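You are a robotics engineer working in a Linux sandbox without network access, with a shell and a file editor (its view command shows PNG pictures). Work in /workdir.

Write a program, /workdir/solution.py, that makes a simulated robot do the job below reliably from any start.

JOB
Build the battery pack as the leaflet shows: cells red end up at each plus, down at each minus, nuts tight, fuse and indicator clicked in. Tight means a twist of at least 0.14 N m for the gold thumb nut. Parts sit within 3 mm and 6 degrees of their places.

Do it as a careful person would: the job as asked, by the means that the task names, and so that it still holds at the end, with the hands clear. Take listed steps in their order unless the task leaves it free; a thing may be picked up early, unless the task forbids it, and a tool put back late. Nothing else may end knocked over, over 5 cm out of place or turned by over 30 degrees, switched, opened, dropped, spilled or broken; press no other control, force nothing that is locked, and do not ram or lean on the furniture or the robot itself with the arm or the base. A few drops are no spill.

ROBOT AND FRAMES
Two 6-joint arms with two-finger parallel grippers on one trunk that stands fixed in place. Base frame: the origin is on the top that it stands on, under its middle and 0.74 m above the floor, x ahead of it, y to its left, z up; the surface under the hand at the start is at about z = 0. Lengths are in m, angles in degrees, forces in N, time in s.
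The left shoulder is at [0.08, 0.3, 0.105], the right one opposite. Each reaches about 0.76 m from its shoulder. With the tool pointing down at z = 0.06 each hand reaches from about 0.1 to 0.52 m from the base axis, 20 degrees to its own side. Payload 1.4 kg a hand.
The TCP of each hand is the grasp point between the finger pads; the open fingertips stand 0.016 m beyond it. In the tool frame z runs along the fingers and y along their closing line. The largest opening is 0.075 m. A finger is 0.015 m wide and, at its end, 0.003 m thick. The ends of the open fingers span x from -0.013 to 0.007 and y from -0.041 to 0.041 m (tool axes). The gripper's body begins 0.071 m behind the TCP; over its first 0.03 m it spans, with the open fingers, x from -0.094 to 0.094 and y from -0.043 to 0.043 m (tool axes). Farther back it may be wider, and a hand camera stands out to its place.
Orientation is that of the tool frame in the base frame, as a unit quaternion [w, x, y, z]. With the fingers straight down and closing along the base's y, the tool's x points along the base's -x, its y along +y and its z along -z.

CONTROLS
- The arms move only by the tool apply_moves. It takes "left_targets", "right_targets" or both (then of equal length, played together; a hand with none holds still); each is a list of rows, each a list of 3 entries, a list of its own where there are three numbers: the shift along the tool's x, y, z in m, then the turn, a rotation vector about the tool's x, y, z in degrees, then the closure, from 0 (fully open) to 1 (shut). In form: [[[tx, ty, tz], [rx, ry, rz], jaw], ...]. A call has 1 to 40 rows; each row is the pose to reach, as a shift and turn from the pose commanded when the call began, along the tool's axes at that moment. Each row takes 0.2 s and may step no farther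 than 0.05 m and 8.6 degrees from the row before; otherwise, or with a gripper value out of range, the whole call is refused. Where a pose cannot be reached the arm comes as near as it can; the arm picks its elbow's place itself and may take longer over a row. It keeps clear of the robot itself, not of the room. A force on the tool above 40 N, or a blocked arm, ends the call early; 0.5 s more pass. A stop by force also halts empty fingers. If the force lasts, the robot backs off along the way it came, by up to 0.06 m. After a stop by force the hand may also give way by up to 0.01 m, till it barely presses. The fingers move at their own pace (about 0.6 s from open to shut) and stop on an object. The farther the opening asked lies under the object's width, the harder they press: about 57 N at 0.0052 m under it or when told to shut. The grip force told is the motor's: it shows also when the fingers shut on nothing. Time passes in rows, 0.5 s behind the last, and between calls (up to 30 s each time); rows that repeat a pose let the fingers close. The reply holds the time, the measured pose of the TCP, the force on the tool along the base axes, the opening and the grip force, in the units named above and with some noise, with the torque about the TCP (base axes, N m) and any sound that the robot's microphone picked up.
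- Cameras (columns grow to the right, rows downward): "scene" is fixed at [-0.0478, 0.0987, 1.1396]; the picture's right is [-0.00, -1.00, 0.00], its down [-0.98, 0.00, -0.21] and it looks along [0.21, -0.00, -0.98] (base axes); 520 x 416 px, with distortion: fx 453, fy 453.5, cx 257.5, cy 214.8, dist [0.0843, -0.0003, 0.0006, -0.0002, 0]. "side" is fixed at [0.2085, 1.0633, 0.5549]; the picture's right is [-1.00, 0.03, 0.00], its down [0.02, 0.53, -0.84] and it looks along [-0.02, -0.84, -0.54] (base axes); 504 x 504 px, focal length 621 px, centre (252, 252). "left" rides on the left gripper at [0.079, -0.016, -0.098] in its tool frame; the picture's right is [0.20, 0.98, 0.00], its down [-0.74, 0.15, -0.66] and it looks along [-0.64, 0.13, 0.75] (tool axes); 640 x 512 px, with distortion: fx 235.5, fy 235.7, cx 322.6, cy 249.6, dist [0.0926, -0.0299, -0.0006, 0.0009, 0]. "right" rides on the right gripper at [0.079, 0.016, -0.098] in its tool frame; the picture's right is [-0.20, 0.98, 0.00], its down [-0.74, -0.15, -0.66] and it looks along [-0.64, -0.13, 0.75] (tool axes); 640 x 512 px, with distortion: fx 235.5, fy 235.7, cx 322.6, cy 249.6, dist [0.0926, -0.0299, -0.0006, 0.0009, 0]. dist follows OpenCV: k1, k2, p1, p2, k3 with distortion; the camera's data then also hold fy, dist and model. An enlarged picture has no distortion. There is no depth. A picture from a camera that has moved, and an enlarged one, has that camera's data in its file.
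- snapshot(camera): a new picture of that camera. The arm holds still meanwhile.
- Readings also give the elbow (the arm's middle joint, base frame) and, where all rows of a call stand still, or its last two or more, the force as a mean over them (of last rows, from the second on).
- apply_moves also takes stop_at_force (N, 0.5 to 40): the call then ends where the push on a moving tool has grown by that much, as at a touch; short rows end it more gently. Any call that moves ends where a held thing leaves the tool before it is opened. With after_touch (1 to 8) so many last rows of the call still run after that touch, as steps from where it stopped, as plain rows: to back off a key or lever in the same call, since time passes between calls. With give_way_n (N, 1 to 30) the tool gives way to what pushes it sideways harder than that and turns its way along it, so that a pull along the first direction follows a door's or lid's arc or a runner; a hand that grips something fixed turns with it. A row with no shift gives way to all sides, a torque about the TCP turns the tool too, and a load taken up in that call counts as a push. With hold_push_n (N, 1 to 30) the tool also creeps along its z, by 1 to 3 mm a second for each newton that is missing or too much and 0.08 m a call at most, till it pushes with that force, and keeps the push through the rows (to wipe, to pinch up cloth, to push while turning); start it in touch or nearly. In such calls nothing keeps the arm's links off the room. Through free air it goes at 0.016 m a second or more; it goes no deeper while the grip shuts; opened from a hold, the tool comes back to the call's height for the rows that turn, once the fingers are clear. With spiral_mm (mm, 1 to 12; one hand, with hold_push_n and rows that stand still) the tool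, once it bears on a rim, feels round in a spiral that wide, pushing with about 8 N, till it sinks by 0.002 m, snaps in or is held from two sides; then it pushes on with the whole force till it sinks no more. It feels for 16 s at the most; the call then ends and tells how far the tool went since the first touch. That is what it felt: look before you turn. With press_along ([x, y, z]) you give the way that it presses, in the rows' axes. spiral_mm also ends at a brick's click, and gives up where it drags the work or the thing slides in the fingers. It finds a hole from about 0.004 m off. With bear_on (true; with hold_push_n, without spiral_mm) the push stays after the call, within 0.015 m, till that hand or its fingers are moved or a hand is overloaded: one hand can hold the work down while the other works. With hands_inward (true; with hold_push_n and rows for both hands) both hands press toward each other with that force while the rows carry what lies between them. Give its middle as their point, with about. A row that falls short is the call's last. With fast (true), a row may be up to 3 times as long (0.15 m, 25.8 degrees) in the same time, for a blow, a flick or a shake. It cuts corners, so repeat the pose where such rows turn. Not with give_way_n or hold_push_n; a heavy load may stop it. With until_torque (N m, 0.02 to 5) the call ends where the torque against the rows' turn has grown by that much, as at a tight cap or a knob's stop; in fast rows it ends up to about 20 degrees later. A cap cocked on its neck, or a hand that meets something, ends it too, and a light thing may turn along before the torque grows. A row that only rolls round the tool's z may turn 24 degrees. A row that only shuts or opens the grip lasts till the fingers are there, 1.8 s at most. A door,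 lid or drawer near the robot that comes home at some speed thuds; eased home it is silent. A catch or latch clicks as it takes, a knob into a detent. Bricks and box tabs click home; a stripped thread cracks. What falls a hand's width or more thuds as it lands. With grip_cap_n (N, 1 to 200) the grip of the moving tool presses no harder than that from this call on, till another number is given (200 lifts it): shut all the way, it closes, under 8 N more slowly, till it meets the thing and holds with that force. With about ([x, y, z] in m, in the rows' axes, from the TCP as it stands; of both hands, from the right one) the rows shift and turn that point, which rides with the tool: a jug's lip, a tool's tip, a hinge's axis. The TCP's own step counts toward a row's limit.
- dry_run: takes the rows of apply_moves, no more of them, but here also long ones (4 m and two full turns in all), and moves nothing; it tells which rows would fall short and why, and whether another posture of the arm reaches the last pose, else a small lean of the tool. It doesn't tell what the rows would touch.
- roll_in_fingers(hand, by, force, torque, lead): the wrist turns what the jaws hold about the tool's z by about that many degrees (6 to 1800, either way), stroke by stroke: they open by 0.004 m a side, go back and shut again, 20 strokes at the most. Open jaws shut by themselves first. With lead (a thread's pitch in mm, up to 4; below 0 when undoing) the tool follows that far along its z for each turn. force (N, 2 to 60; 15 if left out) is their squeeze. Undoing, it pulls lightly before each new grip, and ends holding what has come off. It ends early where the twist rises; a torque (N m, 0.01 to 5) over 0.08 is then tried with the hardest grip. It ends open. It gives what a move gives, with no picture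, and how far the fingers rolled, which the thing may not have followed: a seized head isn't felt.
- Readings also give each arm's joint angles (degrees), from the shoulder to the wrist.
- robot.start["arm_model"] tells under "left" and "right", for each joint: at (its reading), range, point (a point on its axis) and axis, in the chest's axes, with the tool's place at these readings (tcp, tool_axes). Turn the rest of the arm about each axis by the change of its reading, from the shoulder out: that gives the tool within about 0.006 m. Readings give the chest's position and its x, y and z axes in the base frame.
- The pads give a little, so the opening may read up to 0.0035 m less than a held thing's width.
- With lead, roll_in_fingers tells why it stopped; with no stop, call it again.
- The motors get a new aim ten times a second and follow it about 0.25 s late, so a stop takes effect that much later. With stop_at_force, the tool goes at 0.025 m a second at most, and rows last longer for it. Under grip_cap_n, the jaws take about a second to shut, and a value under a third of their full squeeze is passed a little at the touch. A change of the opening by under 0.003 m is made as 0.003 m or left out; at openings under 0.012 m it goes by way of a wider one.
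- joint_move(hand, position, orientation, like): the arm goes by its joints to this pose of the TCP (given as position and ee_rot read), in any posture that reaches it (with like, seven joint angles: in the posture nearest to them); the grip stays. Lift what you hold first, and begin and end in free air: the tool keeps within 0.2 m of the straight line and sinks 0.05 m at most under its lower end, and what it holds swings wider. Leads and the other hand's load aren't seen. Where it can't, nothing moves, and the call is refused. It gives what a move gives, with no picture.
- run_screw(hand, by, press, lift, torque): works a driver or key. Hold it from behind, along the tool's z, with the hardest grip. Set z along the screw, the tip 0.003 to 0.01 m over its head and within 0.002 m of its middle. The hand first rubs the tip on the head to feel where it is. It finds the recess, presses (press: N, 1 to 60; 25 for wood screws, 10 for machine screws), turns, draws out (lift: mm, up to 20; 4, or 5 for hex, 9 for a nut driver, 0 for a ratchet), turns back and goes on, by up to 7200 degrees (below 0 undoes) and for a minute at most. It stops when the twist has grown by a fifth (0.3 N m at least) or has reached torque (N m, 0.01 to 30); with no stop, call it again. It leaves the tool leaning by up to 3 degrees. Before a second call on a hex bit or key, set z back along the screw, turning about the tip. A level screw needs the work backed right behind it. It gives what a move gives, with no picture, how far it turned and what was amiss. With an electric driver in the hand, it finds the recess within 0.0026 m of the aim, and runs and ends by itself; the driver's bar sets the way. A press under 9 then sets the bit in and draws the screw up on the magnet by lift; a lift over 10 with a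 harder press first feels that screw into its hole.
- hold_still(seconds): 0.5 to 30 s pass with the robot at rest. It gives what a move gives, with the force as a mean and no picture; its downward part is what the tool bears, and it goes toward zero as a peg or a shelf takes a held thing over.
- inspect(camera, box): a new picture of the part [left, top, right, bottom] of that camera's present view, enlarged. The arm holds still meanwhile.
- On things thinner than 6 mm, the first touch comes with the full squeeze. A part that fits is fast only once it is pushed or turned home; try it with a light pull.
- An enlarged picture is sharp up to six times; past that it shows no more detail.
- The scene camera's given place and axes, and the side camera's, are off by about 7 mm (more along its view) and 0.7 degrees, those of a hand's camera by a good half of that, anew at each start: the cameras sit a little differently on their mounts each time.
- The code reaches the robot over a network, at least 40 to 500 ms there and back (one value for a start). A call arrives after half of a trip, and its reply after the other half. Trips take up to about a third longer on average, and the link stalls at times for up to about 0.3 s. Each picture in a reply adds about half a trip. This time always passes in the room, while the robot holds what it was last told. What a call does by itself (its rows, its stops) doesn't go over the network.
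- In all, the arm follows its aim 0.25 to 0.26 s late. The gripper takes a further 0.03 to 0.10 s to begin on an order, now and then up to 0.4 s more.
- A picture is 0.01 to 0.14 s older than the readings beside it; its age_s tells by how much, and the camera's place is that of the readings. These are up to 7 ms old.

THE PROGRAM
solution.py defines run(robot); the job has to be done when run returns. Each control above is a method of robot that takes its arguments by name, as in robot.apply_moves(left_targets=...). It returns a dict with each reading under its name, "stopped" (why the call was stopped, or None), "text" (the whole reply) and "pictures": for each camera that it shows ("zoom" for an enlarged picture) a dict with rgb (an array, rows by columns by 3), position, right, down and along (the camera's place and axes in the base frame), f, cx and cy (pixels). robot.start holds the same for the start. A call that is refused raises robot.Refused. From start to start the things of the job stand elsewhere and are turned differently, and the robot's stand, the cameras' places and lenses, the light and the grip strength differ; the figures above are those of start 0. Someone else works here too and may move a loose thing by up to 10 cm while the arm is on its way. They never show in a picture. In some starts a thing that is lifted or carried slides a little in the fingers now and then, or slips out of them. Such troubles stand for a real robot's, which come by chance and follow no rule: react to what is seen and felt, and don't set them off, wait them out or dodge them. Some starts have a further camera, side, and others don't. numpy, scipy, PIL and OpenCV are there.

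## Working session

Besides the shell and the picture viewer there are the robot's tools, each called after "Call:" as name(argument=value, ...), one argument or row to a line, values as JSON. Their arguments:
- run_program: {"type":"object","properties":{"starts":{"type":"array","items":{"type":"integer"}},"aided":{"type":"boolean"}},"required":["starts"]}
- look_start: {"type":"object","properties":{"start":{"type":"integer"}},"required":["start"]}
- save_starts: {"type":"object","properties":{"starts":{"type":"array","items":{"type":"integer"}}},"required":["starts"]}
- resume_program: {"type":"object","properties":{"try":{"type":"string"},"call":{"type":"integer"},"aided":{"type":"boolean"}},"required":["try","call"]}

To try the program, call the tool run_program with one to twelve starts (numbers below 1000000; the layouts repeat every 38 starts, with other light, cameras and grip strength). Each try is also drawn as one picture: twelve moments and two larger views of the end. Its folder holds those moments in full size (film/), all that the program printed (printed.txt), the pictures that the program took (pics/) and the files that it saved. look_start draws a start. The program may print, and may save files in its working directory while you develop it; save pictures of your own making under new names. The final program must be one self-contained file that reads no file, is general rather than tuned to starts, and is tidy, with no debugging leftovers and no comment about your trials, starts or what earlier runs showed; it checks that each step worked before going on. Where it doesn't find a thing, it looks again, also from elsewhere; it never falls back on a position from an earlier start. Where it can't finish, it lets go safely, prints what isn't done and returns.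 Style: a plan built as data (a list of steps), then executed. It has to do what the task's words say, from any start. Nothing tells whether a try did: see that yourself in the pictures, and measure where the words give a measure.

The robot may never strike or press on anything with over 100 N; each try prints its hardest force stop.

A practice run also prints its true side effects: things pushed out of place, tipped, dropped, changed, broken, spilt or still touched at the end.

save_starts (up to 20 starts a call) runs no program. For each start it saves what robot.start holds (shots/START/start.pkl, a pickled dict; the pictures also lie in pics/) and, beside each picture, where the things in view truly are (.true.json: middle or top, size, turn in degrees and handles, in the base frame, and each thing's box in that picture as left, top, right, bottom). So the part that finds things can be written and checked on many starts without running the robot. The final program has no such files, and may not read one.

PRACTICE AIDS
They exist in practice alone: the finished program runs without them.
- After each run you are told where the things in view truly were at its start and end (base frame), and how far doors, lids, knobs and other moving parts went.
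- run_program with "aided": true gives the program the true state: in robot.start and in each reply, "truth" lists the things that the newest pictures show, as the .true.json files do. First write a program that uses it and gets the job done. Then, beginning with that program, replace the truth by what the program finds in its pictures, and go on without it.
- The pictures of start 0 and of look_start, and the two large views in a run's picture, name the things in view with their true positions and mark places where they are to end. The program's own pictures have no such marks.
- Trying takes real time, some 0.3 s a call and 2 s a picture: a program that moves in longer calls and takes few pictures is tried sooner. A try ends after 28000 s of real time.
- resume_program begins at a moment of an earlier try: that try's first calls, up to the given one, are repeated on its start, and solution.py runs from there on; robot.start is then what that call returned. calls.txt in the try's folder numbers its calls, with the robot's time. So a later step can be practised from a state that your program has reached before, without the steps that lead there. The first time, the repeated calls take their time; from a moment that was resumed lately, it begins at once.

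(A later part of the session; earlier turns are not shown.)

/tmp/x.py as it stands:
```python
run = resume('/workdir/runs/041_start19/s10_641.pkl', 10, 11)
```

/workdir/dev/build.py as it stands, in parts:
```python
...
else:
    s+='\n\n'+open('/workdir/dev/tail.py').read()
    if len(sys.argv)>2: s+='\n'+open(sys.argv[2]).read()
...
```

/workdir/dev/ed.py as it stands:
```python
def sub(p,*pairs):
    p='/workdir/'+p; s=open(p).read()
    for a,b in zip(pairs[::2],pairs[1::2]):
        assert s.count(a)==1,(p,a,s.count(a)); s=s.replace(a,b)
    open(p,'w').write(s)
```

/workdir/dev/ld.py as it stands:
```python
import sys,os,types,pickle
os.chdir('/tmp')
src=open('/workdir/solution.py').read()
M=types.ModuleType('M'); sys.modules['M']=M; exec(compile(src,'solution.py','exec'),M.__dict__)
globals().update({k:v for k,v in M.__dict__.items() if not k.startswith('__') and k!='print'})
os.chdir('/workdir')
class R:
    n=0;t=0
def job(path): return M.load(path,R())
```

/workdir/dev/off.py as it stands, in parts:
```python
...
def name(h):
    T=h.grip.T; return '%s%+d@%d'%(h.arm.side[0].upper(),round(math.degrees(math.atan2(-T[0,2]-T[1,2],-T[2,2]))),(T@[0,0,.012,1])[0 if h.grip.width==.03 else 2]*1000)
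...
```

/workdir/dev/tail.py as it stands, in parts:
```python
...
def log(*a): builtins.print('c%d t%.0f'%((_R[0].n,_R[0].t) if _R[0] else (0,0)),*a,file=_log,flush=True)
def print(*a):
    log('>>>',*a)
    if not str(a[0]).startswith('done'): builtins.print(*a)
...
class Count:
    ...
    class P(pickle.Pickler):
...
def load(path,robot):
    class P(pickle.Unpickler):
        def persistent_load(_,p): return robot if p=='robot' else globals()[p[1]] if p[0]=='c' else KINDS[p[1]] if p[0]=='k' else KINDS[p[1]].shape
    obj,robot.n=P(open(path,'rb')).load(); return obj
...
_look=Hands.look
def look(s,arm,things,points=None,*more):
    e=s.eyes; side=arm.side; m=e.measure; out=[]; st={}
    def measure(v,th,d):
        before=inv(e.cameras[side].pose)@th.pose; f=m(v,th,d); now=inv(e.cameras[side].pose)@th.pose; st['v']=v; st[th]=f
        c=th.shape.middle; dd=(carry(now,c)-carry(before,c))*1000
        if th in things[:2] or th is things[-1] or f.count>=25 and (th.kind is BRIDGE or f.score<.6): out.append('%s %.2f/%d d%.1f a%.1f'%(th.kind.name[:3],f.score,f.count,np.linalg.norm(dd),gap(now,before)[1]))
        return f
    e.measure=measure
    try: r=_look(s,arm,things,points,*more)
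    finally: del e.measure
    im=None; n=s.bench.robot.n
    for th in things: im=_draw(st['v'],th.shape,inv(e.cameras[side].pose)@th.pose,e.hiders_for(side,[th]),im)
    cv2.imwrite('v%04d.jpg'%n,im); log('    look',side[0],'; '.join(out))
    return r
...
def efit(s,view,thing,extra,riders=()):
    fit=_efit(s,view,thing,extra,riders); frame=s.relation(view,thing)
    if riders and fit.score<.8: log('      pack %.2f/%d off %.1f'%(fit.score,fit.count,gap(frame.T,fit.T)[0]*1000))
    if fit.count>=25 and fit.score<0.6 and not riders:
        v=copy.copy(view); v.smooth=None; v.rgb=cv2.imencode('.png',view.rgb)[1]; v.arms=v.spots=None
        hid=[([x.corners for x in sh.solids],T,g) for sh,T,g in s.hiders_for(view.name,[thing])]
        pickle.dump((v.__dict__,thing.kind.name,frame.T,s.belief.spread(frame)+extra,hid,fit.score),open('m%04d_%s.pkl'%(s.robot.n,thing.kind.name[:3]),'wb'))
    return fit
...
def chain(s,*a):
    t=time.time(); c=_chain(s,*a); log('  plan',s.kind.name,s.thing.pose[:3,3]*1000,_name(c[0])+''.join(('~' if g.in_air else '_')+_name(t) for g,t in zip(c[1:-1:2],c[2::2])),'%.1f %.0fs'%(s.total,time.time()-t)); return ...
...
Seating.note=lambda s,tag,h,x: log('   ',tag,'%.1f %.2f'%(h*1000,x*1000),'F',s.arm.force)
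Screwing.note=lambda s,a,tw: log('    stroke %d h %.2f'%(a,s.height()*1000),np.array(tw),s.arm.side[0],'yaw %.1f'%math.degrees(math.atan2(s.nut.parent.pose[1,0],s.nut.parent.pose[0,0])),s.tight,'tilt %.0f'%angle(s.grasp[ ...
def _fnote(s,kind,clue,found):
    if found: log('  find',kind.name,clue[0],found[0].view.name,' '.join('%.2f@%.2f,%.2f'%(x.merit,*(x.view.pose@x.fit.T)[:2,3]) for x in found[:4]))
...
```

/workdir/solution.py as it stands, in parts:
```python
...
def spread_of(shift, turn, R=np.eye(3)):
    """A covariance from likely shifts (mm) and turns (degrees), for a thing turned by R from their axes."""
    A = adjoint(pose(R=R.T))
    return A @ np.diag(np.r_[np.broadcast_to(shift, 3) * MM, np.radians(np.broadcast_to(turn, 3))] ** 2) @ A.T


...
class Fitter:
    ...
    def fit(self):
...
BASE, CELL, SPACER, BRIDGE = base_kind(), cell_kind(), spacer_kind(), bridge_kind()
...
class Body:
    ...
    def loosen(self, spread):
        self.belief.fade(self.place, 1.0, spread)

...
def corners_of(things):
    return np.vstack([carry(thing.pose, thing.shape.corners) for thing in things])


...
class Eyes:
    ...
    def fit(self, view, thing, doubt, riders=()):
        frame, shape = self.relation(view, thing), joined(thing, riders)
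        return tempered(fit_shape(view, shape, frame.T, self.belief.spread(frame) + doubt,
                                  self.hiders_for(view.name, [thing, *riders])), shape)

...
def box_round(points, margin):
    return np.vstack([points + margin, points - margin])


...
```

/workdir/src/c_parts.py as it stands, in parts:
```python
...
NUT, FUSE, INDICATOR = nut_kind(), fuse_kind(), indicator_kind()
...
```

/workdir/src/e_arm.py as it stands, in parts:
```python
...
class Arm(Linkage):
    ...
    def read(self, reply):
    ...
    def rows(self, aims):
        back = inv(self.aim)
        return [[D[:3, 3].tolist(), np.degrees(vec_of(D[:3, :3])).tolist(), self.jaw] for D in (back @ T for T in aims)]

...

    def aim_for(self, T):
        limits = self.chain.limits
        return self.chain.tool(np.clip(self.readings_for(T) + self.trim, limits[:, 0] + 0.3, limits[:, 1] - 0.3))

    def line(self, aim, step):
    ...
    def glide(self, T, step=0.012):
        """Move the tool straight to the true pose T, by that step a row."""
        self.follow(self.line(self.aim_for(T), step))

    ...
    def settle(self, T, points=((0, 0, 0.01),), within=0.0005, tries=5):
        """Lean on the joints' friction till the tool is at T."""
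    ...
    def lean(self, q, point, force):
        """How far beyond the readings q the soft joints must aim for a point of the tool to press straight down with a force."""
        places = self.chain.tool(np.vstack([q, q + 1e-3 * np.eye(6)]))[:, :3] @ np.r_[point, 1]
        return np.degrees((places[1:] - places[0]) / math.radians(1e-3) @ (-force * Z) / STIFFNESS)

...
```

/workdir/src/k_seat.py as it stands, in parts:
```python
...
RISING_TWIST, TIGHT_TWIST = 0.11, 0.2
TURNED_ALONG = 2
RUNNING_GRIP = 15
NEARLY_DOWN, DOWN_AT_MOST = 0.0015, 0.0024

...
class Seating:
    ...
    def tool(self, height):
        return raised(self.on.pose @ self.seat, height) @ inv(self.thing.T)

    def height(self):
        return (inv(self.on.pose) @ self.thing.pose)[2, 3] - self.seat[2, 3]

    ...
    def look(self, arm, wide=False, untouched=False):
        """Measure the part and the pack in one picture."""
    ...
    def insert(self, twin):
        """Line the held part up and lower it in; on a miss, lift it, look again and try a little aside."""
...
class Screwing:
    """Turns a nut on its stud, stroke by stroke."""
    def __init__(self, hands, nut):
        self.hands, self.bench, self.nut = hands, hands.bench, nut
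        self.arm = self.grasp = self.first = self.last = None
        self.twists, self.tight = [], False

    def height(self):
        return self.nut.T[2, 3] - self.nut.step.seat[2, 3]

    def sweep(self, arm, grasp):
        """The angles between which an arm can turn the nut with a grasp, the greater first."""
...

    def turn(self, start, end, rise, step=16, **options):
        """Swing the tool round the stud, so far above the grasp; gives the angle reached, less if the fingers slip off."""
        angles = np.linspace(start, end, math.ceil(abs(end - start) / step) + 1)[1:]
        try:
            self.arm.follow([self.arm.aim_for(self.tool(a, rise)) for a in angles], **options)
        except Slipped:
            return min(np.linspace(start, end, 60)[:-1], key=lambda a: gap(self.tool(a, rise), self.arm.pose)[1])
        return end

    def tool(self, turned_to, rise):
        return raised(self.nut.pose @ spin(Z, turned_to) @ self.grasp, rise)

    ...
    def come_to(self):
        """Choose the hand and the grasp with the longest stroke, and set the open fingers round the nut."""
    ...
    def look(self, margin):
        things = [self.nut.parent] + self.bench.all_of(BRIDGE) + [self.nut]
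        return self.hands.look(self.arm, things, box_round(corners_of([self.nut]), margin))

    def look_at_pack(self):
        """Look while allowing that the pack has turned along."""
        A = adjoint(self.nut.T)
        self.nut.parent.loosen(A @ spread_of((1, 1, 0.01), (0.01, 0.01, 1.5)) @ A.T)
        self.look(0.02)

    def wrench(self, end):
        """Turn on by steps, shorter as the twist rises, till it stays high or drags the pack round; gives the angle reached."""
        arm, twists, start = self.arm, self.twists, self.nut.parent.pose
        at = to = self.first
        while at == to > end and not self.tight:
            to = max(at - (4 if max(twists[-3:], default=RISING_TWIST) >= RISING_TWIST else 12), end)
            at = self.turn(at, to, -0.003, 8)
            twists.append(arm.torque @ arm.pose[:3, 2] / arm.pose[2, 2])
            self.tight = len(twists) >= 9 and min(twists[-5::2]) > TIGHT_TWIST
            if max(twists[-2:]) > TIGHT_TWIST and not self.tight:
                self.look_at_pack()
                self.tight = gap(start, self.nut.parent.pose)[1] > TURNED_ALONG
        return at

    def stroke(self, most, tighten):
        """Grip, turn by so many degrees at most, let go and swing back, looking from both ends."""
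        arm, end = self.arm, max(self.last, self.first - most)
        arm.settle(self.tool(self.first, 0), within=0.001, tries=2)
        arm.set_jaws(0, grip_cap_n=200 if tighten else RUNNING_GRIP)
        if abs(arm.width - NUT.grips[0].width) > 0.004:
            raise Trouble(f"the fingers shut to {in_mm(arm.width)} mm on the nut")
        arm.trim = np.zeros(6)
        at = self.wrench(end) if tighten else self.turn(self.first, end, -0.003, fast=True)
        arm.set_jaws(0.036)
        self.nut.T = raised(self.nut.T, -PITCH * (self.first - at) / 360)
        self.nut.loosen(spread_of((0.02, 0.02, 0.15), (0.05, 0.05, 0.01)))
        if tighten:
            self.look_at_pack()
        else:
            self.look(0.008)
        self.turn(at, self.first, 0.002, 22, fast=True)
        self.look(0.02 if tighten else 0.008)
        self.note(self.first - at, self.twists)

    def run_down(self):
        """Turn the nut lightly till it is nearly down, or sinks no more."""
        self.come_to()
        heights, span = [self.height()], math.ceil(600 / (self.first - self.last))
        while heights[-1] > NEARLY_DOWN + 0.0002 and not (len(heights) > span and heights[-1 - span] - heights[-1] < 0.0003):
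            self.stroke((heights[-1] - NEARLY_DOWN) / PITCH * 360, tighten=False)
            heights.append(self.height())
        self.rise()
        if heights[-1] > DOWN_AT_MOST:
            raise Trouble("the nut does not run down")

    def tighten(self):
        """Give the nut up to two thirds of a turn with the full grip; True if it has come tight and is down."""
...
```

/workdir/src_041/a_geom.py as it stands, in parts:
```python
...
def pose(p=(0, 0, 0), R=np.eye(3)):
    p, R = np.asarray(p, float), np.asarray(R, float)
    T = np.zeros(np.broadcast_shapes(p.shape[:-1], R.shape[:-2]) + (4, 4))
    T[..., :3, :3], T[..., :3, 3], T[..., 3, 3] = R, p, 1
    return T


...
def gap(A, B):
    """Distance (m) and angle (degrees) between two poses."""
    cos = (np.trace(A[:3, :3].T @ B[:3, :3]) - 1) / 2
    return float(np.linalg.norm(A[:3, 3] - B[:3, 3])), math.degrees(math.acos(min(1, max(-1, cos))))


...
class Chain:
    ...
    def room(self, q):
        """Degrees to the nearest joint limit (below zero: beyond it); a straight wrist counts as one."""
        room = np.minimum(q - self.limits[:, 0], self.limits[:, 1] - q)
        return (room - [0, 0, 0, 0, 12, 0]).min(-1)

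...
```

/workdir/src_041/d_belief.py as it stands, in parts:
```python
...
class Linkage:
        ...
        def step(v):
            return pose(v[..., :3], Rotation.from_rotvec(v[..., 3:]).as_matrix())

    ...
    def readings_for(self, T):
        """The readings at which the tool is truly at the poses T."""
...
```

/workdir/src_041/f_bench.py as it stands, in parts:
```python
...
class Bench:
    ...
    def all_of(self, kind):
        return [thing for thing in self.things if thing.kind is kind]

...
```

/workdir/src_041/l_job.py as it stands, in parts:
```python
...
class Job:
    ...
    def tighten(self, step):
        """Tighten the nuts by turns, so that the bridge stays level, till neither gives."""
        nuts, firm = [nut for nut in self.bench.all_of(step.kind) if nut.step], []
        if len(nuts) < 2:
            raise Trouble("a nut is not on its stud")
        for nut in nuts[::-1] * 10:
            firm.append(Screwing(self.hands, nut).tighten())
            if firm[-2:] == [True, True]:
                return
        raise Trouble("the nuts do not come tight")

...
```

```bash
cd /workdir; grep -E "stroke|>>>|!!" runs/045_start19/log.txt | tail -3 | cut -c1-250;  grep -E "FREE|EXP|Error" runs/045_start19/log.txt | cut -d' ' -f3- | cut -c1-200
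```

```text
c869 t1360     stroke 240 h -0.59 [0.05 0.04 0.05 0.02 0.03 0.07 0.07 0.06 0.07 0.08 0.05 0.01 0.04 0.08 0.04 0.08 0.02 0.05 0.05 0.04 0.09] l yaw -86.6 False tilt 0
c905 t1411     stroke 132 h -1.13 [0.02 0.02 0.01 0.01 0.05 0.02 0.04 0.04 0.05 0.19 0.25 0.17 0.3  0.35 0.31] r yaw -86.9 True tilt 0
c956 t1479     stroke 172 h -1.05 [0.09 0.13 0.15 0.17 0.14 0.18 0.23 0.14 0.12 0.12 0.1  0.09 0.12 0.06 0.09 0.04 0.06 0.1  0.14 0.11 0.06 0.1  0.13 0.16 0.09 0.13 0.07 0.09 0.03 0.17 0.32] l yaw -89.9 True tilt 0
FREE left [ 0.09  0.02 -0.02 -0.01  0.01  0.03  0.02 -0.03 -0.03 -0.  ]
EXP left cmd -2 tool -0.4 twist 0.15 0.10 Fz 3.3 yaw -90.1
EXP left cmd -4 tool -1.6 twist 0.31 0.25 Fz 2.7 yaw -90.2
EXP left cmd -6 tool -3.7 twist 0.29 0.25 Fz 2.2 yaw -90.2
EXP left cmd -8 tool -5.6 twist 0.25 0.24 Fz 2.1 yaw -90.2
EXP left cmd -10 tool -7.8 twist 0.25 0.21 Fz 1.2 yaw -92.7
EXP left cmd -12 tool -9.6 twist 0.23 0.20 Fz 3.8 yaw -93.0
EXP left cmd -14 tool -11.8 twist 0.13 0.12 Fz 2.7 yaw -94.7
EXP left cmd -16 tool -13.8 twist 0.10 0.11 Fz 2.8 yaw -94.3
EXP left cmd -18 tool -15.8 twist 0.15 0.09 Fz 1.9 yaw -95.9
EXP left cmd -16 tool -15.3 twist 0.10 0.09 Fz 3.3 yaw -95.4
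EXP left cmd -14 tool -14.5 twist -0.04 -0.04 Fz 3.4 yaw -94.7
EXP left cmd -12 tool -12.6 twist -0.04 -0.05 Fz 4.2 yaw -95.3
EXP left cmd -10 tool -10.4 twist -0.05 -0.05 Fz 4.6 yaw -93.6
EXP left cmd -8 tool -8.0 twist -0.05 0.03 Fz 3.3 yaw -89.0
EXP left cmd -6 tool -5.9 twist -0.03 -0.03 Fz 4.4 yaw -86.5
EXP left cmd -4 tool -3.9 twist -0.00 0.03 Fz 4.7 yaw -84.4
EXP left cmd -2 tool -2.1 twist -0.03 -0.03 Fz 3.9 yaw -82.6
EXP left cmd 0 tool -0.5 twist -0.11 -0.15 Fz 4.0 yaw -81.4
EXP left cmd 2 tool 0.8 twist -0.20 -0.16 Fz 3.3 yaw -81.0
EXP left cmd 4 tool 2.9 twist -0.20 -0.13 Fz 5.2 yaw -79.5
EXP left cmd 6 tool 4.8 twist -0.18 -0.17 Fz 4.1 yaw -78.3
EXP left cmd 8 tool 6.8 twist -0.22 -0.18 Fz 4.3 yaw -77.2
EXP left cmd 10 tool 8.9 twist -0.15 -0.10 Fz 4.6 yaw -75.7
EXP left cmd 12 tool 10.9 twist -0.20 -0.13 Fz 4.5 yaw -74.5
FREE right [-0.02  0.02  0.02  0.02 -0.    0.   -0.01  0.01  0.01  0.01]
EXP right cmd -2 tool -0.0 twist 0.28 0.27 Fz 0.7 yaw -74.9
EXP right cmd -4 tool -1.6 twist 0.36 0.34 Fz 0.8 yaw -74.9
EXP right cmd -6 tool -3.1 twist 0.36 0.38 Fz 0.9 yaw -75.0
EXP right cmd -8 tool -5.5 twist 0.45 0.33 Fz 1.2 yaw -75.0
EXP right cmd -10 tool -7.8 twist 0.38 0.31 Fz 0.3 yaw -75.1
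EXP right cmd -12 tool -9.4 twist 0.31 0.29 Fz 0.6 yaw -75.1
EXP right cmd -14 tool -11.7 twist 0.27 0.20 Fz 0.6 yaw -75.1
EXP right cmd -16 tool -13.7 twist 0.24 0.15 Fz 0.6 yaw -75.0
EXP right cmd -18 tool -16.1 twist 0.18 0.12 Fz 0.6 yaw -75.1
EXP right cmd -16 tool -16.1 twist -0.04 -0.03 Fz 1.9 yaw -74.9
EXP right cmd -14 tool -15.4 twist -0.26 -0.21 Fz 4.9 yaw -74.7
EXP right cmd -12 tool -14.0 twist -0.32 -0.20 Fz 2.8 yaw -74.5
EXP right cmd -10 tool -12.4 twist -0.33 -0.30 Fz 3.0 yaw -74.5
EXP right cmd -8 tool -10.3 twist -0.44 -0.28 Fz 4.2 yaw -74.5
EXP right cmd -6 tool -8.6 twist -0.32 -0.28 Fz 2.4 yaw -74.5
EXP right cmd -4 tool -6.4 twist -0.28 -0.23 Fz 2.6 yaw -74.4
EXP right cmd -2 tool -4.1 twist -0.22 -0.24 Fz 2.3 yaw -74.5
EXP right cmd 0 tool -2.0 twist -0.24 -0.26 Fz 3.4 yaw -74.4
EXP right cmd 2 tool 0.3 twist -0.21 -0.10 Fz 2.2 yaw -74.4
EXP right cmd 4 tool 2.4 twist -0.19 -0.18 Fz 2.6 yaw -74.4
EXP right cmd 6 tool 4.6 twist -0.14 -0.11 Fz 1.7 yaw -74.5
EXP right cmd 8 tool 6.4 twist -0.26 -0.15 Fz 1.5 yaw -74.5
EXP right cmd 10 tool 8.3 twist -0.16 -0.13 Fz 2.3 yaw -74.5
EXP right cmd 12 tool 10.0 twist -0.28 -0.18 Fz 3.9 yaw -74.5
```

```bash
cd /workdir; python3 dev/build.py >/dev/null; cat > /tmp/vt.py <<'E'
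import sys,time; sys.path.insert(0,'/workdir/dev')
from ld import *
J=job('runs/041_start19/s10_641.pkl'); b=J.bench
print(b.arms[0].chain.limits.T, b.arms[0].chain.wrist)
for nut in b.all_of(NUT):
    s=Screwing(J.hands,nut)
    options = [((first - last) * (1 - 0.12 * grip.cost), arm, grip.T, first, last) for arm in b.arms
                   for grip in NUT.grips if grip.T[2, 2] < -0.6 for first, last in s.sweep(arm, grip.T)]
    merit, s.arm, s.grasp, s.first, s.last = max(options, key=lambda option: option[0])
    print(s.arm.side,s.first,s.last)
    for a in list(np.linspace(s.first,s.first-240,7)):
        q=s.arm.readings_for(s.tool(a,-0.001)); l=s.arm.lean(q,np.zeros(3),8)
        print(a,q,l,s.arm.chain.room(q+l))
E
OMP_NUM_THREADS=1 python3 /tmp/vt.py
```

```text
[[-148.    -88.     26.76  -88.      2.   -118.  ]
 [ 173.    118.    175.     88.    178.    118.  ]] [-0.04  0.   -0.17]
left 120.0 -120.0
120.0 [ 46.78  -4.38 114.1   69.89  90.05 112.27] [ 0.    1.43  1.54  0.84  1.86 -0.01] 5.742706864171609
80.0 [ 46.96   1.82 107.93  69.64  90.07  72.45] [ 0.    1.42  1.38 -0.49  1.91 -0.02] 18.850869382992016
40.0 [ 50.6    6.5  102.69  69.94  90.08  36.11] [ 0.    1.43  1.26 -1.46  1.18 -0.02] 19.525443901257773
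0.0 [ 55.86   8.   100.78  70.13  90.1    1.36] [ 0.    1.42  1.21 -1.81  0.04  0.  ] 19.673791876601214
-40.0 [ 60.99   5.82 103.09  69.88  90.11 -33.37] [ 0.    1.41  1.26 -1.45 -1.12  0.03] 19.57400891074488
-80.0 [ 64.23   0.68 108.53  69.6   90.11 -70.13] [ 0.    1.4   1.38 -0.46 -1.91  0.04] 18.86041615961338
-120.0 [  63.73   -5.51  114.62   69.92   90.09 -110.63] [ 0.    1.41  1.55  0.9  -1.9   0.03] 7.3999357452580625
right 204.0 -42.0
204.0 [  63.69   -7.07  115.36   68.04   88.6  -114.08] [ 0.    1.45  1.63  1.53 -1.65  0.14] 4.060060497392598
164.0 [ 64.34  -0.83 109.62  67.39  88.55 -73.8 ] [ 0.    1.44  1.46  0.18 -1.74  0.11] 20.435640048807542
124.0 [ 60.63   4.19 104.48  67.36  88.56 -37.21] [ 0.    1.45  1.33 -0.84 -1.03  0.04] 21.480796721060713
84.0 [ 55.37   6.19 102.37  67.43  88.62  -2.47] [ 0.    1.45  1.28 -1.24  0.1  -0.04] 21.80682345858949
44.0 [ 50.02   4.54 104.26  67.27  88.71  32.19] [ 0.    1.44  1.32 -0.95  1.24 -0.11] 21.678049596442648
4.0 [ 46.37  -0.24 109.26  67.21  88.85  68.53] [ 0.    1.43  1.44 -0.01  2.03 -0.14] 20.80061111908664
-36.0 [ 46.3   -6.44 115.06  67.83  88.97 108.46] [ 0.    1.43  1.6   1.32  2.05 -0.11] 9.643982673357826
```

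```bash
cd /workdir; cat > /tmp/x2.py <<'E'
def run(robot):
    robot=_R[0]=Count(robot); job=load('/workdir/runs/041_start19/s10_641.pkl',robot)
    try:
        nut=sorted(job.bench.all_of(NUT),key=lambda n:n.pose[1,3])[0]
        s=Screwing(job.hands,nut); s.come_to(); arm=s.arm
        log('SW',s.first,s.last)
        arm.trim=np.zeros(6)
        s.turn(s.first,s.first-200,0.002,22,fast=True)
        for force in (0,4,8,12):
          for a in (208,216,224,232,240):
            q=arm.readings_for(s.tool(s.first-a,-0.001)); q=q+arm.lean(q,np.zeros(3),force)
            r=robot.dry_run(right_targets=arm.rows([arm.chain.tool(q)]))
            log('DRY',force,a,q,r['text'][:250].replace('\n',' '))
        log('Q',arm.q,arm.reply['right_joint angles'])
    except Exception: log(traceback.format_exc()); raise
E
python3 dev/build.py dev /tmp/x2.py
```

```text
2966 lines
```

Call:
resume_program(
  try="041_start19",
  call=641,
)

```text
start 19: the program ran to its end; ended at 1047 s after 28 calls; force stops 0; side effects: none; picture: runs/046_start19/film.png
truly, at the start (base frame, m): pack base middle [0.215, -0.005, 0.046], turned -87.0 degrees; lithium cell middle [0.231, -0.208, 0.037], turned -78.0 degrees; lithium cell middle [0.242, -0.259, 0.037], turned -78.0 degrees; lithium cell middle [0.253, -0.31, 0.037], turned -78.0 degrees; lithium cell middle [0.284, -0.197, 0.037], turned -78.0 degrees; lithium cell middle [0.295, -0.248, 0.037], turned -78.0 degrees; lithium cell middle [0.306, -0.299, 0.037], turned -78.0 degrees; spacer frame middle [0.263, 0.263, 0.02], turned -92.0 degrees; contact bridge middle [0.333, 0.261, 0.021], turned -92.0 degrees; gold thumb nut middle [0.078, -0.05, 0.007], turned -93.0 degrees; gold thumb nut middle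 [0.064, -0.175, 0.007], turned 36.0 degrees; plug-in fuse middle [0.074, 0.142, 0.015], turned -55.0 degrees; charge indicator middle [0.145, 0.217, 0.008], turned -99.0 degrees; frame rest middle [0.298, 0.262, 0.008], turned -92.0 degrees; cell block middle [0.268, -0.253, 0.008], turned -78.0 degrees; leaflet middle [0.562, -0.047, 0.133], turned -84.0 degrees
truly, at the end (base frame, m): pack base middle [0.216, -0.006, 0.046], turned -87.0 degrees; lithium cell middle [0.213, 0.052, 0.041], turned -149.0 degrees; lithium cell middle [0.217, -0.04, 0.041], turned -45.0 degrees; lithium cell middle [0.217, -0.018, 0.041], turned -144.0 degrees; lithium cell middle [0.215, 0.006, 0.041], turned -134.0 degrees; lithium cell middle [0.214, 0.028, 0.041], turned -144.0 degrees; lithium cell middle [0.219, -0.063, 0.041], turned -175.0 degrees; spacer frame middle [0.216, -0.006, 0.052], turned -87.0 degrees; contact bridge middle [0.215, -0.006, 0.078], turned -87.0 degrees; gold thumb nut middle [0.211, 0.076, 0.092], turned -99.0 degrees; gold thumb nut middle [0.22, -0.088, 0.092], turned 118.0 degrees; plug-in fuse middle [0.074, 0.142, 0.015], turned -55.0 degrees; charge indicator middle [0.145, 0.217, 0.008], turned -99.0 degrees; cell block middle [0.268, -0.253, 0.008], turned -78.0 degrees; fuse holder middle [0.088, 0.12, 0.005], turned -55.0 degrees; frame rest middle [0.298, 0.262, 0.008], turned -92.0 degrees
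```

```bash
cd /workdir; grep -E "SW|DRY|Q |Error" runs/046_start19/log.txt | cut -d' ' -f3- | cut -c1-200; grep -m1 '!!' runs/043_start19/log.txt
```

```text
SW 204.0 -42.0
DRY 0 208 [ 45.98  -1.55 110.51  67.21  88.89  76.08] every row is in reach
DRY 0 216 [ 45.78  -2.8  111.71  67.31  88.9   83.88] every row is in reach
DRY 0 224 [ 45.76  -4.07 112.9   67.43  89.04  91.86] every row is in reach
DRY 0 232 [ 45.92  -5.34 114.05  67.59  89.05 100.02] every row is in reach
DRY 0 240 [ 46.29  -6.57 115.14  67.78  89.05 108.39] every row is in reach
DRY 4 208 [ 45.98  -0.83 111.25  67.34  89.94  76.01] every row is in reach
DRY 4 216 [ 45.78  -2.08 112.46  67.56  89.98  83.81] every row is in reach
DRY 4 224 [ 45.76  -3.36 113.67  67.82  90.11  91.79] every row is in reach
DRY 4 232 [ 45.92  -4.62 114.83  68.12  90.1   99.96] every row is in reach
DRY 4 240 [ 46.29  -5.86 115.94  68.44  90.07 108.33] every row is in reach
DRY 8 208 [ 45.98  -0.12 111.98  67.46  90.99  75.94] every row is in reach
DRY 8 216 [ 45.78  -1.37 113.21  67.82  91.05  83.75] every row is in reach
DRY 8 224 [ 45.76  -2.64 114.43  68.21  91.18  91.73] every row is in reach
DRY 8 232 [ 45.92  -3.91 115.62  68.65  91.15  99.9 ] every row is in reach
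DRY 8 240 [ 46.29  -5.14 116.75  69.11  91.09 108.27] every row is in reach
DRY 12 208 [ 45.98   0.6  112.72  67.58  92.04  75.87] every row is in reach
DRY 12 216 [ 45.78  -0.66 113.96  68.07  92.12  83.68] every row is in reach
DRY 12 224 [ 45.76  -1.93 115.2   68.6   92.25  91.66] every row is in reach
DRY 12 232 [ 45.92  -3.19 116.41  69.18  92.21  99.84] every row is in reach
DRY 12 240 [ 46.29  -4.42 117.55  69.78  92.11 108.22] every row is in reach
Q [ 46.84   0.25 108.09  68.04  89.07  68.43] [46.8, 0.3, 0.0, 108.1, 68.0, 89.0, 68.4]
c662 t1056    !! apply_moves {'right hand out of reach, approached as far as the arm can': "row 1 (row 1: the arm can't take that pose from this posture; short by 0.0 m and 4.0 degrees)"} None
```

```bash
cd /workdir; python3 - <<'E'
import sys,re; sys.path.insert(0,'dev')
from ed import sub
sub('src/e_arm.py',
'''    def aim_for(self, T):
        limits = self.chain.limits
        return self.chain.tool(np.clip(self.readings_for(T) + self.trim, limits[:, 0] + 0.3, limits[:, 1] - 0.3))
''','''    def aim_for(self, T, push=0):
        """The pose to command for the tool to come to T, and to push down there with so many newtons."""
        q, limits = self.readings_for(T), self.chain.limits
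        if push:
            q = q + self.lean(q, np.zeros(3), push)
        return self.chain.tool(np.clip(q + self.trim, limits[:, 0] + 0.3, limits[:, 1] - 0.3))
''')
s=open('src/k_seat.py').read()
a=s.index('    def wrench(self, end):'); b=s.index('    def stroke(self')
s=s[:a]+'''    def wrench(self, end):
        """Turn on by steps, shorter as the twist rises, till the nut is tight; gives the angle reached.

        A pack that turns along is pushed down from then on, and proves the nut tight only if it turns even so."""
        arm, twists, start = self.arm, self.twists, self.nut.parent.pose
        at = to = self.first
        dragged = False
        while at == to > end and not (self.tight or dragged):
            to = max(at - (4 if max(twists[-3:], default=RISING_TWIST) >= RISING_TWIST else 12), end)
            at = self.turn(at, to, -0.003 if not self.push else 0.002, 8, self.push)
            twists.append(arm.torque @ arm.pose[:3, 2] / arm.pose[2, 2])
            self.look_at_pack()
            dragged = gap(start, self.nut.parent.pose)[1] > TURNED_ALONG
            self.tight = (len(twists) >= 9 and min(twists[-5::2]) > TIGHT_TWIST
                          or dragged and self.push > 0 and max(twists[-3:]) > TIGHT_TWIST)
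        if self.push:
            arm.glide(self.tool(at, 0))
        if dragged:
            self.push = STEADYING_PUSH
        return at

'''+s[b:]
open('src/k_seat.py','w').write(s)
sub('src/k_seat.py',
'''RUNNING_GRIP = 15
''','''RUNNING_GRIP, STEADYING_PUSH = 15, 10
''',
'step=16, **options','step=16, push=0, **options',
'self.arm.aim_for(self.tool(a, rise))','self.arm.aim_for(self.tool(a, rise), push)',
'''        self.twists, self.tight = [], False
''','''        self.twists, self.tight, self.push = [], False, 0
''',
'''        arm.settle(self.tool(self.first, 0), within=0.001, tries=2)
''','''        arm.settle(self.tool(self.first, 0.002 if self.push else 0), within=0.001, tries=2)
''',
'''        self.come_to()
        for done in''','''        self.come_to()
        self.twists, self.tight = [], False
        for done in''')
sub('src/l_job.py',
'''        nuts, firm = [nut for nut in self.bench.all_of(step.kind) if nut.step], []
''','''        nuts, firm = [Screwing(self.hands, nut) for nut in self.bench.all_of(step.kind) if nut.step], []
''',
'''firm.append(Screwing(self.hands, nut).tighten())''','''firm.append(nut.tighten())''')
sub('dev/tail.py',"s.tight,","s.tight,'push',s.push,",
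"def _fnote(","""_lap=Screwing.look_at_pack
def lap(s):
    _lap(s); P=s.nut.parent.pose
    log('      lap tw %.2f Fz %.1f dz %.1f yaw %.1f h %.2f'%(s.twists[-1],s.arm.force[2],(s.arm.pose[2,3]-s.tool(0,0)[2,3])*1000,math.degrees(math.atan2(P[1,0],P[0,0])),s.height()*1000))
Screwing.look_at_pack=lap
def _fnote(""")
E
python3 dev/build.py dev /tmp/x.py
```

```text
2968 lines
```

Call:
resume_program(
  try="041_start19",
  call=641,
)

```text
start 19: the program ran to its end; ended at 1750 s after 550 calls; force stops 0; side effects: none; picture: runs/047_start19/film.png
truly, at the start (base frame, m): pack base middle [0.215, -0.005, 0.046], turned -87.0 degrees; lithium cell middle [0.231, -0.208, 0.037], turned -78.0 degrees; lithium cell middle [0.242, -0.259, 0.037], turned -78.0 degrees; lithium cell middle [0.253, -0.31, 0.037], turned -78.0 degrees; lithium cell middle [0.284, -0.197, 0.037], turned -78.0 degrees; lithium cell middle [0.295, -0.248, 0.037], turned -78.0 degrees; lithium cell middle [0.306, -0.299, 0.037], turned -78.0 degrees; spacer frame middle [0.263, 0.263, 0.02], turned -92.0 degrees; contact bridge middle [0.333, 0.261, 0.021], turned -92.0 degrees; gold thumb nut middle [0.078, -0.05, 0.007], turned -93.0 degrees; gold thumb nut middle [0.064, -0.175, 0.007], turned 36.0 degrees; plug-in fuse middle [0.074, 0.142, 0.015], turned -55.0 degrees; charge indicator middle [0.145, 0.217, 0.008], turned -99.0 degrees; frame rest middle [0.298, 0.262, 0.008], turned -92.0 degrees; cell block middle [0.268, -0.253, 0.008], turned -78.0 degrees; leaflet middle [0.562, -0.047, 0.133], turned -84.0 degrees
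truly, at the end (base frame, m): pack base middle [0.21, -0.007, 0.046], turned -91.0 degrees; lithium cell middle [0.212, 0.051, 0.041], turned -154.0 degrees; lithium cell middle [0.21, -0.018, 0.041], turned -148.0 degrees; lithium cell middle [0.211, 0.005, 0.041], turned -139.0 degrees; lithium cell middle [0.211, 0.028, 0.041], turned -149.0 degrees; spacer frame middle [0.21, -0.007, 0.052], turned -91.0 degrees; contact bridge middle [0.211, -0.007, 0.078], turned -91.0 degrees; gold thumb nut middle [0.212, 0.075, 0.09], turned -166.0 degrees; gold thumb nut middle [0.208, -0.089, 0.089], turned -179.0 degrees; plug-in fuse middle [0.074, 0.142, 0.015], turned -55.0 degrees; charge indicator middle [0.145, 0.217, 0.008], turned -99.0 degrees; cell block middle [0.268, -0.253, 0.008], turned -78.0 degrees; keypad board middle [0.24, -0.635, 0.027], turned -90.0 degrees; frame rest middle [0.298, 0.262, 0.008], turned -92.0 degrees; blue plug middle [0.151, 0.679, 0.007], turned -90.0 degrees; plate rest middle [0.28, -0.635, 0.009], turned -90.0 degrees
```

```bash
cd /workdir; grep -E "stroke|>>>|!!" runs/047_start19/log.txt | cut -c1-250;  grep -E " lap |stroke" runs/047_start19/log.txt | tail -64 | cut -d' ' -f3- | cut -c1-60 | sed 's/ *lap//' | paste - - 
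```

```text
c697 t1093     stroke 240 h 0.65 [0.   0.02 0.03 0.04 0.02 0.03 0.01 0.02 0.04 0.03 0.03 0.04 0.02 0.05 0.01 0.04 0.05 0.05 0.05 0.02 0.02] r yaw -87.4 False push 0 tilt 0
c756 t1171     stroke 240 h 0.62 [ 0.05  0.05  0.05  0.06  0.04  0.05  0.05  0.05  0.02  0.03  0.01  0.01  0.02  0.05 -0.01  0.04  0.05  0.05 -0.    0.07  0.06] l yaw -87.1 False push 0 tilt 0
c815 t1251     stroke 240 h -0.10 [0.02 0.   0.02 0.01 0.07 0.04 0.03 0.03 0.01 0.08 0.04 0.04 0.05 0.02 0.03 0.04 0.   0.06 0.01 0.01 0.06] r yaw -87.0 False push 0 tilt 0
c874 t1329     stroke 240 h -0.17 [0.06 0.04 0.08 0.02 0.05 0.08 0.06 0.07 0.04 0.02 0.03 0.03 0.05 0.05 0.07 0.05 0.04 0.03 0.07 0.05 0.05] l yaw -86.2 False push 0 tilt 0
c933 t1409     stroke 240 h -0.81 [ 0.04  0.01  0.02  0.04  0.    0.05  0.07  0.03  0.01  0.02  0.04  0.02 -0.01  0.04  0.03 -0.01  0.01  0.05  0.01  0.01  0.01] r yaw -85.6 False push 0 tilt 0
c992 t1488     stroke 240 h -0.95 [0.01 0.07 0.03 0.05 0.06 0.   0.06 0.02 0.05 0.01 0.06 0.04 0.06 0.04 0.05 0.04 0.05 0.06 0.05 0.06 0.05] l yaw -85.5 False push 0 tilt 0
c1066 t1582     stroke 240 h -1.40 [ 0.02  0.05  0.01  0.04 -0.01  0.05  0.03  0.04  0.06  0.16  0.17  0.05  0.04  0.09  0.05  0.06  0.07  0.08  0.05  0.13  0.07  0.06  0.12  0.11  0.11  0.05  0.12  0.11] r yaw -85.9 False push 0 tilt 0
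c1096 t1625     stroke 68 h -1.20 [0.03 0.09 0.06 0.05 0.1  0.13 0.2 ] l yaw -90.9 False push 10 tilt 0
c1149 t1692     stroke 80 h -1.30 [0.08 0.13 0.12 0.11 0.15 0.12 0.11 0.12 0.13 0.08 0.12 0.14 0.15 0.31 0.31 0.33 0.43 0.51] r yaw -92.2 True push 0 tilt 0
c1184 t1738     stroke 36 h -1.35 [0.34 0.31 0.28 0.15 0.27 0.34 0.34 0.35 0.33] l yaw -92.0 True push 10 tilt 0
c1185 t1741 >>> done both nuts tight
 tw 0.03 Fz 0.4 dz -2.1 yaw -85.9 h -0.57	 tw 0.04 Fz -1.4 dz -2.0 yaw -85.9 h -0.58
 tw 0.06 Fz 0.6 dz -2.0 yaw -85.8 h -0.60	 tw 0.16 Fz -1.0 dz -2.1 yaw -86.0 h -0.62
 tw 0.17 Fz 1.0 dz -2.1 yaw -86.1 h -0.63	 tw 0.05 Fz 1.1 dz -2.1 yaw -86.0 h -0.65
 tw 0.04 Fz -0.1 dz -2.1 yaw -86.0 h -0.66	 tw 0.09 Fz 1.5 dz -2.0 yaw -86.0 h -0.67
 tw 0.05 Fz 0.1 dz -1.9 yaw -86.0 h -0.69	 tw 0.06 Fz 2.1 dz -1.9 yaw -86.0 h -0.72
 tw 0.07 Fz 1.4 dz -1.9 yaw -85.8 h -0.74	 tw 0.08 Fz 3.4 dz -1.8 yaw -85.8 h -0.77
 tw 0.05 Fz 2.5 dz -2.1 yaw -85.9 h -0.79	 tw 0.13 Fz 0.7 dz -1.8 yaw -85.9 h -0.81
 tw 0.07 Fz 0.9 dz -2.1 yaw -85.9 h -0.83	 tw 0.06 Fz 2.4 dz -1.7 yaw -86.0 h -0.85
 tw 0.12 Fz 3.2 dz -1.9 yaw -86.0 h -0.86	 tw 0.11 Fz 1.6 dz -2.1 yaw -86.0 h -0.87
 tw 0.11 Fz 1.9 dz -2.0 yaw -86.0 h -0.88	 tw 0.05 Fz 2.5 dz -2.1 yaw -86.0 h -0.90
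 tw 0.12 Fz 2.0 dz -2.0 yaw -86.0 h -0.91	 tw 0.11 Fz 1.3 dz -2.0 yaw -85.9 h -0.91
 tw 0.11 Fz 0.8 dz -1.3 yaw -85.8 h -1.51	    stroke 240 h -1.40 [ 0.02  0.05  0.01  0.04 -0.01  0.05 
 tw 0.03 Fz 1.8 dz -1.3 yaw -85.7 h -0.95	 tw 0.09 Fz 2.0 dz -1.3 yaw -85.8 h -0.99
 tw 0.06 Fz 0.3 dz -1.3 yaw -85.9 h -1.01	 tw 0.05 Fz 1.4 dz -0.9 yaw -85.8 h -1.03
 tw 0.10 Fz 1.8 dz -1.1 yaw -85.9 h -1.06	 tw 0.13 Fz 1.0 dz -1.1 yaw -86.8 h -1.08
 tw 0.20 Fz 1.0 dz -0.9 yaw -91.1 h -1.09	 tw 0.20 Fz -0.6 dz -0.8 yaw -91.2 h -1.29
    stroke 68 h -1.20 [0.03 0.09 0.06 0.05 0.1  0.13 0.2 ] l	 tw 0.08 Fz -0.3 dz -1.9 yaw -91.5 h -1.31
 tw 0.13 Fz 0.0 dz -1.7 yaw -91.8 h -1.29	 tw 0.12 Fz -1.2 dz -1.8 yaw -91.8 h -1.27
 tw 0.11 Fz 0.4 dz -1.8 yaw -91.5 h -1.24	 tw 0.15 Fz -0.2 dz -1.9 yaw -91.8 h -1.21
 tw 0.12 Fz -0.2 dz -1.9 yaw -91.9 h -1.19	 tw 0.11 Fz -0.4 dz -1.9 yaw -91.8 h -1.18
 tw 0.12 Fz -0.4 dz -1.9 yaw -91.9 h -1.17	 tw 0.13 Fz 0.2 dz -2.0 yaw -92.0 h -1.16
 tw 0.08 Fz -0.4 dz -2.0 yaw -91.9 h -1.15	 tw 0.12 Fz 0.6 dz -1.8 yaw -92.0 h -1.15
 tw 0.14 Fz 0.2 dz -1.8 yaw -92.1 h -1.14	 tw 0.15 Fz 1.5 dz -1.8 yaw -92.1 h -1.14
 tw 0.31 Fz 0.1 dz -1.8 yaw -92.2 h -1.14	 tw 0.31 Fz 0.4 dz -1.9 yaw -92.3 h -1.14
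 tw 0.33 Fz 1.0 dz -1.8 yaw -92.3 h -1.14	 tw 0.43 Fz -0.6 dz -1.9 yaw -92.4 h -1.14
 tw 0.51 Fz 1.6 dz -1.8 yaw -92.5 h -1.14	 tw 0.51 Fz 0.1 dz -2.0 yaw -92.2 h -1.34
    stroke 80 h -1.30 [0.08 0.13 0.12 0.11 0.15 0.12 0.11 0.	 tw 0.34 Fz 8.9 dz 0.8 yaw -92.3 h -1.25
 tw 0.31 Fz 8.2 dz 0.9 yaw -92.2 h -1.28	 tw 0.28 Fz 8.1 dz 0.7 yaw -92.3 h -1.30
 tw 0.15 Fz 8.9 dz 0.4 yaw -92.4 h -1.32	 tw 0.27 Fz 8.3 dz 0.4 yaw -92.4 h -1.33
 tw 0.34 Fz 8.9 dz 0.4 yaw -92.4 h -1.34	 tw 0.34 Fz 8.3 dz 0.3 yaw -92.4 h -1.35
 tw 0.35 Fz 7.9 dz -0.0 yaw -92.4 h -1.36	 tw 0.33 Fz 8.1 dz -0.2 yaw -92.3 h -1.36
 tw 0.33 Fz -0.2 dz 0.2 yaw -92.1 h -1.41	    stroke 36 h -1.35 [0.34 0.31 0.28 0.15 0.27 0.34 0.34 0.
```

```bash
cd /workdir; python3 - <<'E'
import sys,re; sys.path.insert(0,'dev')
from ed import sub
sub('src/k_seat.py',
'''        self.nut.parent.loosen(A @ spread_of((1, 1, 0.01), (0.01, 0.01, 1.5)) @ A.T)
        self.look(0.02)
''','''        self.nut.parent.loosen(A @ spread_of((1, 1, 0.01), (0.01, 0.01, 1.5)) @ A.T)
        self.hands.look(self.arm, [self.nut.parent] + self.bench.all_of(BRIDGE), box_round(corners_of([self.nut]), 0.02))
''',
'''        if tighten:
            self.look_at_pack()
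        else:
            self.look(0.008)
        self.turn(at, self.first, 0.002, 22, fast=True)
''','''        self.look(0.02 if tighten else 0.008)
        self.turn(at, self.first, 0.002, 22, fast=True)
''',
'''-0.003 if not self.push else 0.002, 8''','''0.002 if self.push else -0.003, 8''')
s=open('dev/tail.py').read()
a=s.index('_lap=Screwing'); b=s.index('def _fnote(')
s=s[:a]+'''_lap=Screwing.look_at_pack
def lap(s):
    global _quiet
    _quiet=True
    try: _lap(s)
    finally: _quiet=False
Screwing.look_at_pack=lap
'''+s[b:]
s=s.replace("def look(s,arm,things,points=None,*more):\n","_quiet=False\ndef look(s,arm,things,points=None,*more):\n    if _quiet: return _look(s,arm,things,points,*more)\n")
s=s.replace("if riders and fit.score<.8:","if riders and fit.score<.65:")
open('dev/tail.py','w').write(s)
E
python3 dev/build.py clean; python3 - <<'E'
import ast,re,collections
s=open('/workdir/solution.py').read(); t=ast.parse(s)
words=collections.Counter(re.findall(r'[A-Za-z_][A-Za-z_0-9]*',s))
defs=[]
for n in ast.walk(t):
    if isinstance(n,(ast.FunctionDef,ast.ClassDef)): defs.append(n.name)
    if isinstance(n,ast.Attribute) and isinstance(n.ctx,ast.Store): defs.append(n.attr)
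    if isinstance(n,ast.Name) and isinstance(n.ctx,ast.Store): defs.append(n.id)
    if isinstance(n,ast.arg): defs.append(n.arg)
    if isinstance(n,ast.alias): defs.append(n.asname or n.name)
print('once:',sorted({d for d in defs if words[d]==1}))
loads=collections.Counter(n.attr for n in ast.walk(t) if isinstance(n,ast.Attribute) and isinstance(n.ctx,ast.Load))
print('attr never read:',sorted({n.attr for n in ast.walk(t) if isinstance(n,ast.Attribute) and isinstance(n.ctx,ast.Store) and not loads[n.attr]}))
nl=collections.Counter(n.id for n in ast.walk(t) if isinstance(n,ast.Name) and isinstance(n.ctx,ast.Load))
print('func unused:',[n.name for n in ast.walk(t) if isinstance(n,ast.FunctionDef) and not nl[n.name] and not loads[n.name] and not n.name.startswith('__')])
for f in ast.walk(t):
    if isinstance(f,ast.FunctionDef):
        st={n.id for n in ast.walk(f) if isinstance(n,ast.Name) and isinstance(n.ctx,ast.Store)}|{a.arg for a in f.args.args}
        ld={n.id for n in ast.walk(f) if isinstance(n,ast.Name) and isinstance(n.ctx,ast.Load)}
        u=st-ld-{'_','self'}
        if u: print(f.name,u)
print(max(map(len,s.split('\n'))), [l for l in s.split('\n') if '#' in l and not l.startswith('# ---')])
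E
```

```text
2821 lines
once: ['__matmul__', 'wrap', 'yaw_of']
attr never read: []
func unused: ['wrap', 'yaw_of', 'screw_on', 'click_in']
routes {'arm'}
142 ['# What rises from outside an outline to inside it: weights for log red, green and blue, and its full value.', "# A finger's cross-sections: z, its far x, its near x, its thickness.", '# What is looked for: the kind, how many, and the spots that give it away (colour, place on it in mm, area in mm2).']
```

```bash
cd /workdir; grep -n "def wrap" -A4 src/*.py; grep -n "def yaw_of" -A4 src/*.py; grep -n "def routes" -B2 -A14 src/*.py; grep -n "routes(" src/*.py; awk 'length>134{print FILENAME": "FNR": "length}' src/*.py; sed -n 1,30p src/b_sight.py; for c in $(sed -n '/^CUES/,/}/p' src/b_sight.py | grep -o '"[a-z]*":' | tr -d '":'); do echo -n "$c:$(cat src/*.py | grep -o "\"$c\"" | wc -l) "; done
```

```text
src/a_geom.py:88:def wrap(deg):
src/a_geom.py-89-    return (deg + 180) % 360 - 180
src/a_geom.py-90-
src/a_geom.py-91-
src/a_geom.py-92-def yaw_of(T):
src/a_geom.py:92:def yaw_of(T):
src/a_geom.py-93-    return math.degrees(math.atan2(T[1, 0], T[0, 0]))
src/a_geom.py-94-
src/a_geom.py-95-
src/a_geom.py-96-def flat(x, y, z, yaw):
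src/f_bench.py-164-        return np.linspace(a, b, math.ceil(length) + 2)
src/f_bench.py-165-
src/f_bench.py:166:    def routes(self, arm, start, goal):
src/f_bench.py-167-        """Chains of readings from start to goal, the plain ones first."""
src/f_bench.py-168-        def raised(q, by):
src/f_bench.py-169-            return q + by * np.array([0, -1, 0.12, 0.25, 0, 0])
src/f_bench.py-170-
src/f_bench.py-171-        lifts = (0, 3, 7, 12, 20, 30)
src/f_bench.py-172-        for a, b in sorted(((a, b) for a in lifts for b in lifts), key=lambda ab: sum(ab) + 0.3 * abs(ab[0] - ab[1])):
src/f_bench.py-173-            yield [start, raised(start, a), raised(goal, b), goal]
src/f_bench.py-174-        for _ in range(250):
src/f_bench.py-175-            a, b = self.rng.choice(lifts, 2)
src/f_bench.py-176-            via = start + self.rng.uniform(0.2, 0.8, 6) * (goal - start)
src/f_bench.py-177-            via[1:4] = self.rng.uniform([-45, 70, 30], [15, 125, 85])
src/f_bench.py-178-            first, last = (raised(q, by) + self.rng.normal(0, by / 4, 6) for q, by in ((start, a), (goal, b)))
src/f_bench.py-179-            yield [start, first, via, last, goal]
src/f_bench.py-180-
src/f_bench.py:166:    def routes(self, arm, start, goal):
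src/f_bench.py:199:        for chain in self.routes(arm, arm.q, goal):
src/c_parts.py: 81: 142
src/f_bench.py: 143: 135
src/g_eyes.py: 193: 140
src/i_find.py: 87: 135
src/i_find.py: 105: 135
src/l_job.py: 25: 136
import copy
import math

import cv2
import numpy as np
from scipy.linalg import block_diag
from scipy.spatial import ConvexHull

from a_geom import *

# ------------------------------------------------------------------- sight

# What rises from outside an outline to inside it: weights for log red, green and blue, and its full value.
CUES = {"red": (1.3, -1.3, 0, 1.3), "teal": (-1.4, 1.4, 0, 1.1), "yellow": (0.6, 0.6, -1.2, 1.5),
        "gold": (0.2, 2.2, -2.4, 1.6), "orange": (1.1, 0, -1.1, 0.9), "blue": (-1.1, 0, 1.1, 0.9),
        "green": (-3.0, 3.0, 0, 9), "hole": (-0.6, -0.6, 1.2, 1.5), "dark": (-0.9, -0.9, -0.9, 99),
        "bright": (0.9, 0.9, 0.9, 99), "any": (0, 0, 0, 0), "none": (0, 0, 0, 0)}
GLARE = math.log(218 + 12)
EDGE_TRUST = 0.3
EDGE_SWELL = 0.6


class View:
    """A picture with its camera."""

    def __init__(self, picture):
        self.rgb = picture["rgb"]
        axes = np.array([picture["right"], picture["down"], picture["along"]], float).T
        u, _, vt = np.linalg.svd(axes)
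        self.told = pose(picture["position"], u @ vt)
red:12 teal:2 yellow:5 gold:5 orange:7 blue:4 green:1 hole:2 dark:14 bright:8 any:10 none:19 
```

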